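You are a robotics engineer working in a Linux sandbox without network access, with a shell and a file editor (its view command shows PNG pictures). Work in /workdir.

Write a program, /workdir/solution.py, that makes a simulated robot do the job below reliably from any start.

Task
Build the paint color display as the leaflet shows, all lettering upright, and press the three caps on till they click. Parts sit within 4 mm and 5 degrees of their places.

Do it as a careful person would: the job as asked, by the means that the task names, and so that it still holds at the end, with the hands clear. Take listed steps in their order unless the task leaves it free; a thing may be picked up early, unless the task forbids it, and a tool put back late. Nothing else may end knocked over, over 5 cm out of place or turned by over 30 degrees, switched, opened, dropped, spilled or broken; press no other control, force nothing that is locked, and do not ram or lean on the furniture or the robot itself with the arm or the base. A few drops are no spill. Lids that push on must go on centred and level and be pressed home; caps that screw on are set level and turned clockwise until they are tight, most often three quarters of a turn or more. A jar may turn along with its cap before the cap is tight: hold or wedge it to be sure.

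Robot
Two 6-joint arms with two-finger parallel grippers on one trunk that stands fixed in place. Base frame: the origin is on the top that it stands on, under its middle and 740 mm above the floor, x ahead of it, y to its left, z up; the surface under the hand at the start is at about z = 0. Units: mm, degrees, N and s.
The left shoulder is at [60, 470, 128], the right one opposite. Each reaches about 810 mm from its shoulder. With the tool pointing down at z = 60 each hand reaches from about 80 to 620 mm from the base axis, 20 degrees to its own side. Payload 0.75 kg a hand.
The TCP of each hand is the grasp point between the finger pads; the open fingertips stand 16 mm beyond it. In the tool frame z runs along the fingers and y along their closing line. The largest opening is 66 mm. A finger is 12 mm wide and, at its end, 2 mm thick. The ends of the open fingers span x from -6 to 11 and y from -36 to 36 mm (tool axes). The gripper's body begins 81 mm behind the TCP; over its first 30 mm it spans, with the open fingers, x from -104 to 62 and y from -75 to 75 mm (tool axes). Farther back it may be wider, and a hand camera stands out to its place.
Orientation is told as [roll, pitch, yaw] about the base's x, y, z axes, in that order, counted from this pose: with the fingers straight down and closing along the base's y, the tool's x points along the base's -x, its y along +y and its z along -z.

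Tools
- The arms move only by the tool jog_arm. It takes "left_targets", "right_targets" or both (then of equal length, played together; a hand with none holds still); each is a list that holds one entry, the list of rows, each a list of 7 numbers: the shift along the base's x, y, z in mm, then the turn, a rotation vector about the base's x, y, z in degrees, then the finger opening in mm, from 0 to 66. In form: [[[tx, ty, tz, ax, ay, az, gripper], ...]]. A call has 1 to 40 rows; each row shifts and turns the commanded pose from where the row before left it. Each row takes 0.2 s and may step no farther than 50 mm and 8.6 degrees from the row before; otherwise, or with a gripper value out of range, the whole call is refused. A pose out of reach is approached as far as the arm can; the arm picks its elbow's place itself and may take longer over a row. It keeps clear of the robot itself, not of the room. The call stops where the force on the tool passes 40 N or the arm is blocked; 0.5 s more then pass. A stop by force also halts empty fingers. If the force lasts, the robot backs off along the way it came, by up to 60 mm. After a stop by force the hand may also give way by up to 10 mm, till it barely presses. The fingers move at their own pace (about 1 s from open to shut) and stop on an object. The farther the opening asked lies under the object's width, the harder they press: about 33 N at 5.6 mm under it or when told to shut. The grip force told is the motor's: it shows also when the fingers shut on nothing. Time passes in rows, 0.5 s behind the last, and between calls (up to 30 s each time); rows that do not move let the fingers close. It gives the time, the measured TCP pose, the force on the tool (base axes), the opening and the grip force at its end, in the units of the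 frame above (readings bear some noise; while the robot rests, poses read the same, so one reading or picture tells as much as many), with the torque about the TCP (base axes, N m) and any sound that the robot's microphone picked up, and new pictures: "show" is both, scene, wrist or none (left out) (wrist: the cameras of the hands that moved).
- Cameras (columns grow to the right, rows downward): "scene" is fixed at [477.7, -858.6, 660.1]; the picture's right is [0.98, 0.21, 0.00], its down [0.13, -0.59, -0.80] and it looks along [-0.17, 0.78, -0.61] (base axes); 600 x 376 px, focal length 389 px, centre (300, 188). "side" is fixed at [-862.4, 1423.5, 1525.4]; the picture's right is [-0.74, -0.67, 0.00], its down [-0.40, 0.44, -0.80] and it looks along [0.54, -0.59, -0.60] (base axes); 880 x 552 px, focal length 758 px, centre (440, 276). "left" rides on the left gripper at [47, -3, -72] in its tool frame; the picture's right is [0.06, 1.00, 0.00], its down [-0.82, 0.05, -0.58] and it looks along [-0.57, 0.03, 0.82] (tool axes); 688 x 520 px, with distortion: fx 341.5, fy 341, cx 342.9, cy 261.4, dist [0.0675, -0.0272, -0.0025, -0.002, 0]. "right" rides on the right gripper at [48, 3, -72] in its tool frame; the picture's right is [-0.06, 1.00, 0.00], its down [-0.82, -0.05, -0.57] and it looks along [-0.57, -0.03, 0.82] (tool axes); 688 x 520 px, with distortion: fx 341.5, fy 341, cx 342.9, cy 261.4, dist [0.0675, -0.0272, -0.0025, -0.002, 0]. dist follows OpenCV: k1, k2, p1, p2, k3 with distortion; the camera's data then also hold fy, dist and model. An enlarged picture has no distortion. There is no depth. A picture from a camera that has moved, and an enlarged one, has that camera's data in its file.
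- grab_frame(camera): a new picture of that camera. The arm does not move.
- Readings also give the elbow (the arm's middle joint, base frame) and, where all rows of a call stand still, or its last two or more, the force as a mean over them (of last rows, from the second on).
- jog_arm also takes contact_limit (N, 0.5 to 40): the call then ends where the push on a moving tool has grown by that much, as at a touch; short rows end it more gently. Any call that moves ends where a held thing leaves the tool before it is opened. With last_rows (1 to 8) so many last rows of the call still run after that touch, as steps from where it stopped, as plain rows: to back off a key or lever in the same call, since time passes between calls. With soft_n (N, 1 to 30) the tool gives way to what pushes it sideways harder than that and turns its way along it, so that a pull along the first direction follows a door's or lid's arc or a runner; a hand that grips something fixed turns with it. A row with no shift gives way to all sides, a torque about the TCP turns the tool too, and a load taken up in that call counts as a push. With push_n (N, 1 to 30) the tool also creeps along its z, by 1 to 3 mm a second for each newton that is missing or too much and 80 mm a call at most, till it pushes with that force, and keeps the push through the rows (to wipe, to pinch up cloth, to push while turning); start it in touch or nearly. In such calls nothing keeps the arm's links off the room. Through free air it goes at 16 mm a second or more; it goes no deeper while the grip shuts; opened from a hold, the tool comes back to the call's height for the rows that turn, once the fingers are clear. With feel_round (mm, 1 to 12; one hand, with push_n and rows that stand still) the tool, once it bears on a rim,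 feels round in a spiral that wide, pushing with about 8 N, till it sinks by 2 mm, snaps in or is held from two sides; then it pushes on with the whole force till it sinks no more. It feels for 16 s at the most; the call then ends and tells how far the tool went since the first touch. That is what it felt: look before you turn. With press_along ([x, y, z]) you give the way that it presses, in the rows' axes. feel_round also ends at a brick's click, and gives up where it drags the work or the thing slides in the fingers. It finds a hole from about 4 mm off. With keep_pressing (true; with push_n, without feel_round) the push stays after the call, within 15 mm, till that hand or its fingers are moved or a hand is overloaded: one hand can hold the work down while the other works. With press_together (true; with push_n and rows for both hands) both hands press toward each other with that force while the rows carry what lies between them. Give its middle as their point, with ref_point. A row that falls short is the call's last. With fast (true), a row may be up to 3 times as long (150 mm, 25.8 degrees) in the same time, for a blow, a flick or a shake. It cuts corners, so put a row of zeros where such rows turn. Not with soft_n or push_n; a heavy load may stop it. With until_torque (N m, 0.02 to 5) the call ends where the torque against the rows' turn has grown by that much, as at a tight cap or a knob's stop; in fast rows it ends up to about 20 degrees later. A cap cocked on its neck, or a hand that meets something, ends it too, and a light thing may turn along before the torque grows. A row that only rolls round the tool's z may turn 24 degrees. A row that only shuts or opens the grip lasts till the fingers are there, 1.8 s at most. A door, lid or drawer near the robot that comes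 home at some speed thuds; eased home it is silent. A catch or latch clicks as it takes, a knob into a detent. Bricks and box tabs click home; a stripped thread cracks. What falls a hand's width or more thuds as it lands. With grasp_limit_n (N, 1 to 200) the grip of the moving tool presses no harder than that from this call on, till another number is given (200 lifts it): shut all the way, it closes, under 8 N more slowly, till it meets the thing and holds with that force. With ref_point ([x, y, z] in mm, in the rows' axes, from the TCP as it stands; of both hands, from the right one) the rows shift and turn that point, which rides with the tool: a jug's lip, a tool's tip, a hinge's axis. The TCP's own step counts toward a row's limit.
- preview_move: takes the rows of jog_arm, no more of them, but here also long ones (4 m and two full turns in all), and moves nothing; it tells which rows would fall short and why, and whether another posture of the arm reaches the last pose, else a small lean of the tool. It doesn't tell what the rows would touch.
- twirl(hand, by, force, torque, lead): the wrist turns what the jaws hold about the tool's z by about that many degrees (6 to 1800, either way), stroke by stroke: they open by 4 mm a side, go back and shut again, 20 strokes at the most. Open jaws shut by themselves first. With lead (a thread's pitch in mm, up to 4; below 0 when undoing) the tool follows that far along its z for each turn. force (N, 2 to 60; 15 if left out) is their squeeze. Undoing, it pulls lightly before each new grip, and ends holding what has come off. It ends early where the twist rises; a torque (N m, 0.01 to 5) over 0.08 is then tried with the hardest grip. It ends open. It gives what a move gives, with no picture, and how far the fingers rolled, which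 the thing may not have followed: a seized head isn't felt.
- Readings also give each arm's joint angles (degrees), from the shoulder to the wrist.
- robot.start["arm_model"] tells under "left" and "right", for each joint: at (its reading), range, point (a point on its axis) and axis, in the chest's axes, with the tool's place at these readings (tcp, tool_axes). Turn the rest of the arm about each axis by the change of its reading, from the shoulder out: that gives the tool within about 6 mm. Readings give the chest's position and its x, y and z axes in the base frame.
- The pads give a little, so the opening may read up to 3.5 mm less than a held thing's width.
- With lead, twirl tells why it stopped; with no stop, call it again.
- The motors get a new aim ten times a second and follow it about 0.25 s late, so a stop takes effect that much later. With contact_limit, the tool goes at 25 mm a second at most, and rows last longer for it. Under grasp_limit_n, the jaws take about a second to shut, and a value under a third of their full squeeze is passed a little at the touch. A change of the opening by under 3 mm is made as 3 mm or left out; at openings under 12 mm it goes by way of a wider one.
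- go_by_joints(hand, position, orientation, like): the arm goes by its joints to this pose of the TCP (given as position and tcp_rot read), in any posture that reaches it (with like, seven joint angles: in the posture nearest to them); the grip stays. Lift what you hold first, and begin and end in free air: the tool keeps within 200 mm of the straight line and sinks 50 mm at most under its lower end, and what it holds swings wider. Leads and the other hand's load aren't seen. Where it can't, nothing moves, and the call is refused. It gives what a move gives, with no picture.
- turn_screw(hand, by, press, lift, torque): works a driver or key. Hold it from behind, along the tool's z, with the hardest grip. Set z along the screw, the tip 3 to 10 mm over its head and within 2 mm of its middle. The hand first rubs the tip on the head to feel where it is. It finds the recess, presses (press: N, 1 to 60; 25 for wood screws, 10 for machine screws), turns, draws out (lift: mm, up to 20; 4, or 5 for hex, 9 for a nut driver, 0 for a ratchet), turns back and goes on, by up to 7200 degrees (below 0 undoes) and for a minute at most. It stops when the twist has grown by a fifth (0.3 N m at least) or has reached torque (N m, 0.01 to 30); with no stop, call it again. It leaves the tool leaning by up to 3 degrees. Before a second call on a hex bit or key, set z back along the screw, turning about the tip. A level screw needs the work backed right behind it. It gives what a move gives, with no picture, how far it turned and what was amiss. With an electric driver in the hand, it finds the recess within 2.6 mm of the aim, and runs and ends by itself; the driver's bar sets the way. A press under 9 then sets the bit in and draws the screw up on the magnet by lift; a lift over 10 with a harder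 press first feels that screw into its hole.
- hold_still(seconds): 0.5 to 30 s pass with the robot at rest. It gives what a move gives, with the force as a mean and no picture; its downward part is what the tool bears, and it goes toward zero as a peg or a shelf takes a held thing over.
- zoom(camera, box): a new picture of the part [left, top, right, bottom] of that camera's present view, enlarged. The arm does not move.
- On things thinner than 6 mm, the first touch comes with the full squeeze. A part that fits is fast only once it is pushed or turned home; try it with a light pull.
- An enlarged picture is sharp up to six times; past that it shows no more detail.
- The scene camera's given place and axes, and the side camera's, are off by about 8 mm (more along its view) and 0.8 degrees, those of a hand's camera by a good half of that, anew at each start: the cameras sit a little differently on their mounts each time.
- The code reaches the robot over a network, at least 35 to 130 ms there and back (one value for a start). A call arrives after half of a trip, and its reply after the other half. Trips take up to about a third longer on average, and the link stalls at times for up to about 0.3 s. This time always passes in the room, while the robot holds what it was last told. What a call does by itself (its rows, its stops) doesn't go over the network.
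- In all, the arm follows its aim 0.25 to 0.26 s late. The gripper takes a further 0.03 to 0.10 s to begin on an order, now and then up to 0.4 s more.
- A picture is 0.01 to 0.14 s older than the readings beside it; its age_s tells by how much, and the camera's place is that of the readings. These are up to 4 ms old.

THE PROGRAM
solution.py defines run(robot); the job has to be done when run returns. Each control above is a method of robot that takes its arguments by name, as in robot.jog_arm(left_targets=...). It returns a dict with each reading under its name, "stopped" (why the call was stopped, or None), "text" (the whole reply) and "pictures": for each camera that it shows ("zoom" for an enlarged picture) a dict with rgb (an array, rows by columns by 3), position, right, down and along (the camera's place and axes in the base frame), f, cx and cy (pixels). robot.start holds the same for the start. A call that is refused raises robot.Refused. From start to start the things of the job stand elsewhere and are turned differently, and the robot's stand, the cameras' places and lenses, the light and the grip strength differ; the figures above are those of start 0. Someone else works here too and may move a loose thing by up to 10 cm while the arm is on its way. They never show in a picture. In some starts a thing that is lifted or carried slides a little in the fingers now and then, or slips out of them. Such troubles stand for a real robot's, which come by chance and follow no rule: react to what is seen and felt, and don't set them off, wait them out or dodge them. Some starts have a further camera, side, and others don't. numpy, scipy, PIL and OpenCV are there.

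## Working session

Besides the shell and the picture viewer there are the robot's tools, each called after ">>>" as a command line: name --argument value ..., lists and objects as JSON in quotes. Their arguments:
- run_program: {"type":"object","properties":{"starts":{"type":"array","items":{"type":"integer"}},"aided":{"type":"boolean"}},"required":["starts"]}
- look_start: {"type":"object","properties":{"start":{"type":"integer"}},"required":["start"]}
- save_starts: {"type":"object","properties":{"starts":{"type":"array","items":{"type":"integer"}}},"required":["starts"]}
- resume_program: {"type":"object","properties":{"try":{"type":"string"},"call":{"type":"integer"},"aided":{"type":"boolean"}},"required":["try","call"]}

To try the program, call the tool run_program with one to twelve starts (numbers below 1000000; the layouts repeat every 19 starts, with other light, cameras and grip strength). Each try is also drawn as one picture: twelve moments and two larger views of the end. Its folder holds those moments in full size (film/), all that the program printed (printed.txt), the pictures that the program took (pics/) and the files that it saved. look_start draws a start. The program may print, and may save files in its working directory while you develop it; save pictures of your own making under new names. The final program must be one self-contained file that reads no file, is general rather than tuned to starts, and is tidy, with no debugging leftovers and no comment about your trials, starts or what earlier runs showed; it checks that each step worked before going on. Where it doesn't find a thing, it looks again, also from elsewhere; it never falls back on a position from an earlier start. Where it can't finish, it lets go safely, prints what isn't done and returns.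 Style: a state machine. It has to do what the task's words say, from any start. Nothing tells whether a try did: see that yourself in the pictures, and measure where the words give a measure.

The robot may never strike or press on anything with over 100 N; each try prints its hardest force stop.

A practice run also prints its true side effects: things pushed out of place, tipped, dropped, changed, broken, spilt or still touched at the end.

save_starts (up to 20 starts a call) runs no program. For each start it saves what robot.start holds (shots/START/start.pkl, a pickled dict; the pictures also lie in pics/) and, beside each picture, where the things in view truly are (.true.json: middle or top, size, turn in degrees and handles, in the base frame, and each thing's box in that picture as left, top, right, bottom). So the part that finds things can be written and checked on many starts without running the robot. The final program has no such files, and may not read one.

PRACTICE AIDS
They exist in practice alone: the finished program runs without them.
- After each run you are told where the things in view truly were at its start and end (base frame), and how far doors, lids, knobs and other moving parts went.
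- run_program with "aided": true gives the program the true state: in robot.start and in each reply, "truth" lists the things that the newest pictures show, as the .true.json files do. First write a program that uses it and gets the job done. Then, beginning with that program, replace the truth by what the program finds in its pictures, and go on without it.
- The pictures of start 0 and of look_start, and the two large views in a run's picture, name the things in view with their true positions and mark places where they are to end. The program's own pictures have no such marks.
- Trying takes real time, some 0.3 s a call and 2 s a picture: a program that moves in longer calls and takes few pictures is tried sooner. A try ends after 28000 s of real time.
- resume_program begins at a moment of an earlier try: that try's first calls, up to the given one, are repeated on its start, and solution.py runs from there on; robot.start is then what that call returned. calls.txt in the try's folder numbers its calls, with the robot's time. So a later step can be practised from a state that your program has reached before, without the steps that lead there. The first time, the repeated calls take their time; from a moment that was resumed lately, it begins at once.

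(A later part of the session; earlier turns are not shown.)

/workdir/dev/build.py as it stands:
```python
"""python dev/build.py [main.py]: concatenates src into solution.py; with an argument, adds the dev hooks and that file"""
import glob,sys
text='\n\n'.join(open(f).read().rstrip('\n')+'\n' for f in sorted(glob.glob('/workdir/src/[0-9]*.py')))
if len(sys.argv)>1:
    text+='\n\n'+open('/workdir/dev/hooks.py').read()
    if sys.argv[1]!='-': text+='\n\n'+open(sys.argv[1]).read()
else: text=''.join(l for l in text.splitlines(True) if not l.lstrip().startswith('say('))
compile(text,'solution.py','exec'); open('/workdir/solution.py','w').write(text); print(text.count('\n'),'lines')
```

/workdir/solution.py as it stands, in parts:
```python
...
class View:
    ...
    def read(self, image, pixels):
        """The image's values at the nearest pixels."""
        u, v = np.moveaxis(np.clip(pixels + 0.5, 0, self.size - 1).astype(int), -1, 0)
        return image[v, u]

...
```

>>> run_program --starts '[152,153,154,155,156,160,167,168]' --aided true

```text
start 152: the program ran to its end; ended at 2141 s after 1040 calls; force stops 0; side effects: none; picture: runs/047_start152/film.png
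truly, at the start (base frame, mm): display plinth middle [399.0, -45.0, 17.0], turned -80.0 degrees; title sign middle [535.0, -391.0, 16.0], turned 105.0 degrees; top rail middle [233.0, -18.0, 6.0], turned 78.0 degrees; grooved post middle [471.0, -296.0, 93.0], turned -97.0 degrees; grooved post middle [464.0, -361.0, 93.0], turned -97.0 degrees; grooved post middle [456.0, -427.0, 93.0], turned -97.0 degrees; red sample slat middle [84.0, 204.0, 16.0], turned -2.0 degrees; orange sample slat middle [182.0, 173.0, 16.0], turned -126.0 degrees; yellow sample slat middle [414.0, 137.0, 16.0], turned -165.0 degrees; white sample slat middle [254.0, 347.0, 16.0], turned 79.0 degrees; black sample slat middle [459.0, 426.0, 16.0], turned -176.0 degrees; blue sample slat middle [376.0, 216.0, 22.0], turned -90.0 degrees; green sample slat middle [163.0, 343.0, 16.0], turned 54.0 degrees; pink sample slat middle [534.0, 303.0, 16.0], turned -18.0 degrees; china post cap middle [111.0, 0.0, 12.0], turned 74.0 degrees; china post cap middle [316.0, -253.0, 12.0], turned -147.0 degrees
truly, at the end (base frame, mm): display plinth middle [399.0, -45.0, 17.0], turned -80.0 degrees; title sign middle [368.0, -51.0, 38.0], turned -80.0 degrees; top rail middle [413.0, -43.0, 170.0], turned 100.0 degrees; grooved post middle [413.0, -43.0, 99.0], turned -80.0 degrees; grooved post middle [430.0, -141.0, 99.0], turned -80.0 degrees; grooved post middle [396.0, 56.0, 99.0], turned -81.0 degrees; red sample slat middle [404.0, 7.0, 50.0], turned 100.0 degrees; orange sample slat middle [405.0, 7.0, 82.0], turned -80.0 degrees; yellow sample slat middle [404.0, 6.0, 114.0], turned -80.0 degrees; white sample slat middle [404.0, 6.0, 146.0], turned -80.0 degrees; black sample slat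 middle [421.0, -92.0, 50.0], turned 100.0 degrees; blue sample slat middle [421.0, -92.0, 82.0], turned -80.0 degrees; green sample slat middle [422.0, -92.0, 114.0], turned -80.0 degrees; pink sample slat middle [421.0, -92.0, 146.0], turned 100.0 degrees; china post cap middle [430.0, -141.0, 188.0], turned 34.0 degrees; china post cap middle [413.0, -43.0, 188.0], turned 19.0 degrees

start 153: the program ran to its end; ended at 1754 s after 837 calls; force stops 0; side effects: none; picture: runs/047_start153/film.png
truly, at the start (base frame, mm): display plinth middle [379.0, -48.0, 17.0], turned -90.0 degrees; title sign middle [182.0, -195.0, 16.0], turned -35.0 degrees; top rail middle [240.0, -30.0, 6.0], turned -90.0 degrees; grooved post middle [371.0, -272.0, 93.0], turned -82.0 degrees; grooved post middle [380.0, -337.0, 93.0], turned -82.0 degrees; grooved post middle [388.0, -403.0, 93.0], turned -82.0 degrees; red sample slat middle [575.0, 229.0, 16.0], turned 69.0 degrees; orange sample slat middle [276.0, 114.0, 16.0], turned -177.0 degrees; yellow sample slat middle [541.0, 411.0, 16.0], turned 136.0 degrees; white sample slat middle [503.0, 272.0, 16.0], turned 115.0 degrees; black sample slat middle [268.0, 426.0, 16.0], turned 162.0 degrees; blue sample slat middle [172.0, 80.0, 16.0], turned -48.0 degrees; green sample slat middle [334.0, 324.0, 22.0], turned -90.0 degrees; pink sample slat middle [117.0, 253.0, 16.0], turned 83.0 degrees; china post cap middle [478.0, -92.0, 12.0], turned -43.0 degrees; china post cap middle [173.0, -37.0, 12.0], turned 165.0 degrees
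truly, at the end (base frame, mm): display plinth middle [379.0, -48.0, 17.0], turned -90.0 degrees; title sign middle [347.0, -47.0, 38.0], turned -91.0 degrees; top rail middle [393.0, -48.0, 170.0], turned -90.0 degrees; grooved post middle [393.0, -48.0, 99.0], turned -90.0 degrees; grooved post middle [393.0, -148.0, 99.0], turned -90.0 degrees; grooved post middle [394.0, 52.0, 99.0], turned -91.0 degrees; red sample slat middle [394.0, 3.0, 50.0], turned 90.0 degrees; orange sample slat middle [393.0, 2.0, 82.0], turned 90.0 degrees; yellow sample slat middle [393.0, 2.0, 114.0], turned 90.0 degrees; white sample slat middle [393.0, 2.0, 146.0], turned 90.0 degrees; black sample slat middle [393.0, -98.0, 50.0], turned -90.0 degrees; blue sample slat middle [393.0, -97.0, 82.0], turned -90.0 degrees; green sample slat middle [393.0, -98.0, 114.0], turned 90.0 degrees; pink sample slat middle [393.0, -98.0, 146.0], turned 90.0 degrees; china post cap middle [393.0, -148.0, 188.0], turned 176.0 degrees; china post cap middle [394.0, 52.0, 188.0], turned -147.0 degrees

start 154: the program ran to its end; ended at 1774 s after 871 calls; force stops 0; side effects: none; picture: runs/047_start154/film.png
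truly, at the start (base frame, mm): display plinth middle [356.0, 14.0, 17.0], turned -101.0 degrees; title sign middle [209.0, -229.0, 16.0], turned 143.0 degrees; top rail middle [242.0, 30.0, 6.0], turned -90.0 degrees; grooved post middle [444.0, -260.0, 93.0], turned -98.0 degrees; grooved post middle [435.0, -325.0, 93.0], turned -98.0 degrees; grooved post middle [426.0, -391.0, 93.0], turned -98.0 degrees; red sample slat middle [334.0, 266.0, 22.0], turned -90.0 degrees; orange sample slat middle [188.0, 201.0, 16.0], turned 103.0 degrees; yellow sample slat middle [559.0, 295.0, 16.0], turned 24.0 degrees; white sample slat middle [115.0, 284.0, 16.0], turned 12.0 degrees; black sample slat middle [487.0, 481.0, 16.0], turned 1.0 degrees; blue sample slat middle [491.0, 168.0, 16.0], turned 99.0 degrees; green sample slat middle [334.0, 374.0, 22.0], turned -90.0 degrees; pink sample slat middle [165.0, 31.0, 16.0], turned -105.0 degrees; china post cap middle [403.0, -160.0, 12.0], turned 132.0 degrees; china post cap middle [187.0, -130.0, 12.0], turned -57.0 degrees
truly, at the end (base frame, mm): display plinth middle [356.0, 15.0, 17.0], turned -101.0 degrees; title sign middle [325.0, 21.0, 38.0], turned 80.0 degrees; top rail middle [370.0, 13.0, 170.0], turned -101.0 degrees; grooved post middle [370.0, 13.0, 99.0], turned -101.0 degrees; grooved post middle [352.0, -85.0, 99.0], turned -101.0 degrees; grooved post middle [389.0, 111.0, 99.0], turned -101.0 degrees; red sample slat middle [380.0, 62.0, 50.0], turned 79.0 degrees; orange sample slat middle [380.0, 63.0, 82.0], turned -101.0 degrees; yellow sample slat middle [380.0, 62.0, 114.0], turned -101.0 degrees; white sample slat middle [379.0, 62.0, 146.0], turned 79.0 degrees; black sample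 slat middle [361.0, -36.0, 50.0], turned -100.0 degrees; blue sample slat middle [361.0, -36.0, 82.0], turned 80.0 degrees; green sample slat middle [362.0, -36.0, 114.0], turned 79.0 degrees; pink sample slat middle [362.0, -36.0, 146.0], turned -101.0 degrees; china post cap middle [370.0, 13.0, 188.0], turned 98.0 degrees; china post cap middle [389.0, 111.0, 188.0], turned -82.0 degrees

start 155: the program ran to its end; ended at 2265 s after 1069 calls; force stops 1, the hardest at 44 N; side effects: none; picture: runs/047_start155/film.png
truly, at the start (base frame, mm): display plinth middle [364.0, -18.0, 17.0], turned -89.0 degrees; title sign middle [525.0, -322.0, 16.0], turned 101.0 degrees; top rail middle [243.0, 65.0, 6.0], turned 93.0 degrees; grooved post middle [443.0, -218.0, 93.0], turned -84.0 degrees; grooved post middle [451.0, -284.0, 93.0], turned -84.0 degrees; grooved post middle [458.0, -349.0, 93.0], turned -84.0 degrees; red sample slat middle [234.0, 395.0, 16.0], turned -106.0 degrees; orange sample slat middle [123.0, 176.0, 16.0], turned -37.0 degrees; yellow sample slat middle [458.0, 211.0, 16.0], turned -130.0 degrees; white sample slat middle [172.0, 247.0, 16.0], turned 10.0 degrees; black sample slat middle [520.0, 400.0, 16.0], turned 167.0 degrees; blue sample slat middle [139.0, -1.0, 16.0], turned 140.0 degrees; green sample slat middle [634.0, 269.0, 16.0], turned 7.0 degrees; pink sample slat middle [424.0, 149.0, 16.0], turned 173.0 degrees; china post cap middle [257.0, -190.0, 12.0], turned 131.0 degrees; china post cap middle [287.0, -359.0, 12.0], turned 10.0 degrees
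truly, at the end (base frame, mm): display plinth middle [364.0, -18.0, 17.0], turned -89.0 degrees; title sign middle [333.0, -19.0, 38.0], turned 91.0 degrees; top rail middle [378.0, -17.0, 170.0], turned 91.0 degrees; grooved post middle [378.0, -17.0, 99.0], turned -88.0 degrees; grooved post middle [381.0, -117.0, 99.0], turned -88.0 degrees; grooved post middle [376.0, 83.0, 99.0], turned -88.0 degrees; red sample slat middle [377.0, 32.0, 50.0], turned 92.0 degrees; orange sample slat middle [377.0, 32.0, 82.0], turned 91.0 degrees; yellow sample slat middle [377.0, 32.0, 114.0], turned 91.0 degrees; white sample slat middle [377.0, 32.0, 146.0], turned 91.0 degrees; black sample slat middle [380.0, -67.0, 50.0], turned 92.0 degrees; blue sample slat middle [380.0, -68.0, 82.0], turned 91.0 degrees; green sample slat middle [380.0, -67.0, 114.0], turned 91.0 degrees; pink sample slat middle [380.0, -67.0, 146.0], turned 92.0 degrees; china post cap middle [381.0, -117.0, 188.0], turned 134.0 degrees; china post cap middle [378.0, -17.0, 188.0], turned 93.0 degrees

start 156: the program ran to its end; ended at 1708 s after 882 calls; force stops 0; side effects: none; picture: runs/047_start156/film.png
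truly, at the start (base frame, mm): display plinth middle [355.0, -30.0, 17.0], turned -90.0 degrees; title sign middle [344.0, -451.0, 16.0], turned 81.0 degrees; top rail middle [466.0, -84.0, 6.0], turned 91.0 degrees; grooved post middle [302.0, -229.0, 93.0], turned -70.0 degrees; grooved post middle [325.0, -291.0, 93.0], turned -70.0 degrees; grooved post middle [347.0, -353.0, 93.0], turned -70.0 degrees; red sample slat middle [533.0, 313.0, 16.0], turned -14.0 degrees; orange sample slat middle [325.0, 443.0, 16.0], turned -177.0 degrees; yellow sample slat middle [483.0, 199.0, 16.0], turned -66.0 degrees; white sample slat middle [233.0, 65.0, 16.0], turned 11.0 degrees; black sample slat middle [467.0, 95.0, 16.0], turned -50.0 degrees; blue sample slat middle [195.0, 260.0, 16.0], turned -95.0 degrees; green sample slat middle [80.0, 294.0, 16.0], turned -125.0 degrees; pink sample slat middle [176.0, 149.0, 16.0], turned -90.0 degrees; china post cap middle [207.0, -63.0, 12.0], turned 117.0 degrees; china post cap middle [543.0, -406.0, 12.0], turned -114.0 degrees
truly, at the end (base frame, mm): display plinth middle [355.0, -30.0, 17.0], turned -90.0 degrees; title sign middle [323.0, -30.0, 38.0], turned -90.0 degrees; top rail middle [369.0, -30.0, 170.0], turned 90.0 degrees; grooved post middle [369.0, -30.0, 99.0], turned -90.0 degrees; grooved post middle [369.0, -130.0, 99.0], turned -90.0 degrees; grooved post middle [369.0, 70.0, 99.0], turned -90.0 degrees; red sample slat middle [370.0, 20.0, 50.0], turned -90.0 degrees; orange sample slat middle [369.0, 20.0, 82.0], turned -90.0 degrees; yellow sample slat middle [369.0, 21.0, 114.0], turned -90.0 degrees; white sample slat middle [369.0, 21.0, 146.0], turned -90.0 degrees; black sample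 slat middle [369.0, -79.0, 50.0], turned -90.0 degrees; blue sample slat middle [369.0, -80.0, 82.0], turned 90.0 degrees; green sample slat middle [369.0, -79.0, 114.0], turned 90.0 degrees; pink sample slat middle [369.0, -79.0, 146.0], turned -90.0 degrees; china post cap middle [369.0, 70.0, 188.0], turned -129.0 degrees; china post cap middle [369.0, -30.0, 188.0], turned -175.0 degrees

start 160: the program ran to its end; ended at 1728 s after 853 calls; force stops 0; side effects: none; picture: runs/047_start160/film.png
truly, at the start (base frame, mm): display plinth middle [432.0, 62.0, 17.0], turned -81.0 degrees; title sign middle [458.0, -109.0, 16.0], turned -7.0 degrees; top rail middle [180.0, 254.0, 6.0], turned -120.0 degrees; grooved post middle [414.0, -193.0, 93.0], turned -82.0 degrees; grooved post middle [422.0, -259.0, 93.0], turned -82.0 degrees; grooved post middle [431.0, -324.0, 93.0], turned -82.0 degrees; red sample slat middle [241.0, 16.0, 16.0], turned 143.0 degrees; orange sample slat middle [350.0, 519.0, 16.0], turned 9.0 degrees; yellow sample slat middle [472.0, 303.0, 16.0], turned 68.0 degrees; white sample slat middle [292.0, 424.0, 22.0], turned -90.0 degrees; black sample slat middle [418.0, 424.0, 22.0], turned -90.0 degrees; blue sample slat middle [208.0, 458.0, 16.0], turned -85.0 degrees; green sample slat middle [497.0, 418.0, 16.0], turned -92.0 degrees; pink sample slat middle [292.0, 316.0, 22.0], turned -90.0 degrees; china post cap middle [310.0, -23.0, 12.0], turned -171.0 degrees; china post cap middle [305.0, -385.0, 12.0], turned -56.0 degrees
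truly, at the end (base frame, mm): display plinth middle [432.0, 62.0, 17.0], turned -81.0 degrees; title sign middle [401.0, 57.0, 38.0], turned 99.0 degrees; top rail middle [446.0, 64.0, 170.0], turned 99.0 degrees; grooved post middle [430.0, 163.0, 99.0], turned -81.0 degrees; grooved post middle [462.0, -35.0, 99.0], turned -81.0 degrees; grooved post middle [446.0, 64.0, 99.0], turned -81.0 degrees; red sample slat middle [438.0, 113.0, 50.0], turned 99.0 degrees; orange sample slat middle [438.0, 113.0, 82.0], turned 99.0 degrees; yellow sample slat middle [438.0, 113.0, 114.0], turned 99.0 degrees; white sample slat middle [438.0, 113.0, 146.0], turned 99.0 degrees; black sample slat middle [454.0, 15.0, 50.0], turned -81.0 degrees; blue sample slat middle [454.0, 15.0, 82.0], turned 100.0 degrees; green sample slat middle [454.0, 14.0, 114.0], turned 100.0 degrees; pink sample slat middle [454.0, 14.0, 146.0], turned 100.0 degrees; china post cap middle [430.0, 163.0, 188.0], turned -156.0 degrees; china post cap middle [462.0, -35.0, 188.0], turned 99.0 degrees

start 167: the program ran to its end; ended at 2487 s after 1244 calls; force stops 0; side effects: none; picture: runs/047_start167/film.png
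truly, at the start (base frame, mm): display plinth middle [216.0, -173.0, 17.0], turned -66.0 degrees; title sign middle [476.0, -85.0, 16.0], turned 65.0 degrees; top rail middle [181.0, 108.0, 6.0], turned 84.0 degrees; grooved post middle [430.0, -225.0, 93.0], turned -94.0 degrees; grooved post middle [426.0, -291.0, 93.0], turned -94.0 degrees; grooved post middle [422.0, -357.0, 93.0], turned -94.0 degrees; red sample slat middle [376.0, 135.0, 5.0], turned 175.0 degrees; orange sample slat middle [179.0, 337.0, 16.0], turned -16.0 degrees; yellow sample slat middle [274.0, 144.0, 16.0], turned 129.0 degrees; white sample slat middle [374.0, 450.0, 16.0], turned -40.0 degrees; black sample slat middle [484.0, 191.0, 16.0], turned 179.0 degrees; blue sample slat middle [394.0, 68.0, 16.0], turned 106.0 degrees; green sample slat middle [473.0, 371.0, 16.0], turned -85.0 degrees; pink sample slat middle [269.0, 35.0, 16.0], turned -67.0 degrees; china post cap middle [286.0, -398.0, 12.0], turned 179.0 degrees; china post cap middle [185.0, -367.0, 12.0], turned -122.0 degrees
truly, at the end (base frame, mm): display plinth middle [217.0, -173.0, 17.0], turned -66.0 degrees; title sign middle [187.0, -185.0, 38.0], turned 114.0 degrees; top rail middle [229.0, -167.0, 170.0], turned 114.0 degrees; grooved post middle [188.0, -76.0, 99.0], turned -66.0 degrees; grooved post middle [229.0, -167.0, 99.0], turned -66.0 degrees; grooved post middle [270.0, -259.0, 99.0], turned -65.0 degrees; red sample slat middle [209.0, -122.0, 50.0], turned 114.0 degrees; orange sample slat middle [209.0, -121.0, 82.0], turned 115.0 degrees; yellow sample slat middle [209.0, -121.0, 114.0], turned -66.0 degrees; white sample slat middle [209.0, -121.0, 146.0], turned 114.0 degrees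; black sample slat middle [249.0, -213.0, 50.0], turned -66.0 degrees; blue sample slat middle [250.0, -212.0, 82.0], turned 115.0 degrees; green sample slat middle [250.0, -212.0, 114.0], turned 114.0 degrees; pink sample slat middle [250.0, -213.0, 146.0], turned -66.0 degrees; china post cap middle [270.0, -259.0, 188.0], turned 146.0 degrees; china post cap middle [229.0, -167.0, 188.0], turned -30.0 degrees

start 168: the program ran to its end; ended at 1902 s after 963 calls; force stops 0; side effects: none; picture: runs/047_start168/film.png
truly, at the start (base frame, mm): display plinth middle [349.0, -6.0, 17.0], turned -76.0 degrees; title sign middle [189.0, -26.0, 4.0], turned -102.0 degrees; top rail middle [177.0, 71.0, 6.0], turned -122.0 degrees; grooved post middle [327.0, -207.0, 93.0], turned -84.0 degrees; grooved post middle [334.0, -273.0, 93.0], turned -84.0 degrees; grooved post middle [340.0, -339.0, 93.0], turned -84.0 degrees; red sample slat middle [284.0, 266.0, 22.0], turned -90.0 degrees; orange sample slat middle [326.0, 374.0, 22.0], turned -90.0 degrees; yellow sample slat middle [471.0, 310.0, 16.0], turned 37.0 degrees; white sample slat middle [294.0, 493.0, 16.0], turned -42.0 degrees; black sample slat middle [505.0, 404.0, 16.0], turned 149.0 degrees; blue sample slat middle [467.0, 86.0, 16.0], turned -101.0 degrees; green sample slat middle [173.0, 341.0, 16.0], turned 51.0 degrees; pink sample slat middle [72.0, 217.0, 16.0], turned 159.0 degrees; china post cap middle [181.0, -236.0, 12.0], turned -26.0 degrees; china post cap middle [329.0, -466.0, 12.0], turned -47.0 degrees
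truly, at the end (base frame, mm): display plinth middle [349.0, -6.0, 17.0], turned -76.0 degrees; title sign middle [318.0, -14.0, 38.0], turned 104.0 degrees; top rail middle [362.0, -3.0, 170.0], turned -76.0 degrees; grooved post middle [363.0, -3.0, 99.0], turned -76.0 degrees; grooved post middle [386.0, -100.0, 99.0], turned -76.0 degrees; grooved post middle [339.0, 95.0, 99.0], turned -76.0 degrees; red sample slat middle [351.0, 46.0, 50.0], turned 104.0 degrees; orange sample slat middle [351.0, 45.0, 82.0], turned 104.0 degrees; yellow sample slat middle [351.0, 45.0, 114.0], turned -76.0 degrees; white sample slat middle [351.0, 45.0, 146.0], turned 104.0 degrees; black sample slat middle [375.0, -51.0, 50.0], turned 104.0 degrees; blue sample slat middle [375.0, -52.0, 82.0], turned 104.0 degrees; green sample slat middle [375.0, -52.0, 114.0], turned -76.0 degrees; pink sample slat middle [375.0, -52.0, 146.0], turned -76.0 degrees; china post cap middle [363.0, -3.0, 188.0], turned 69.0 degrees; china post cap middle [386.0, -100.0, 188.0], turned 126.0 degrees
```

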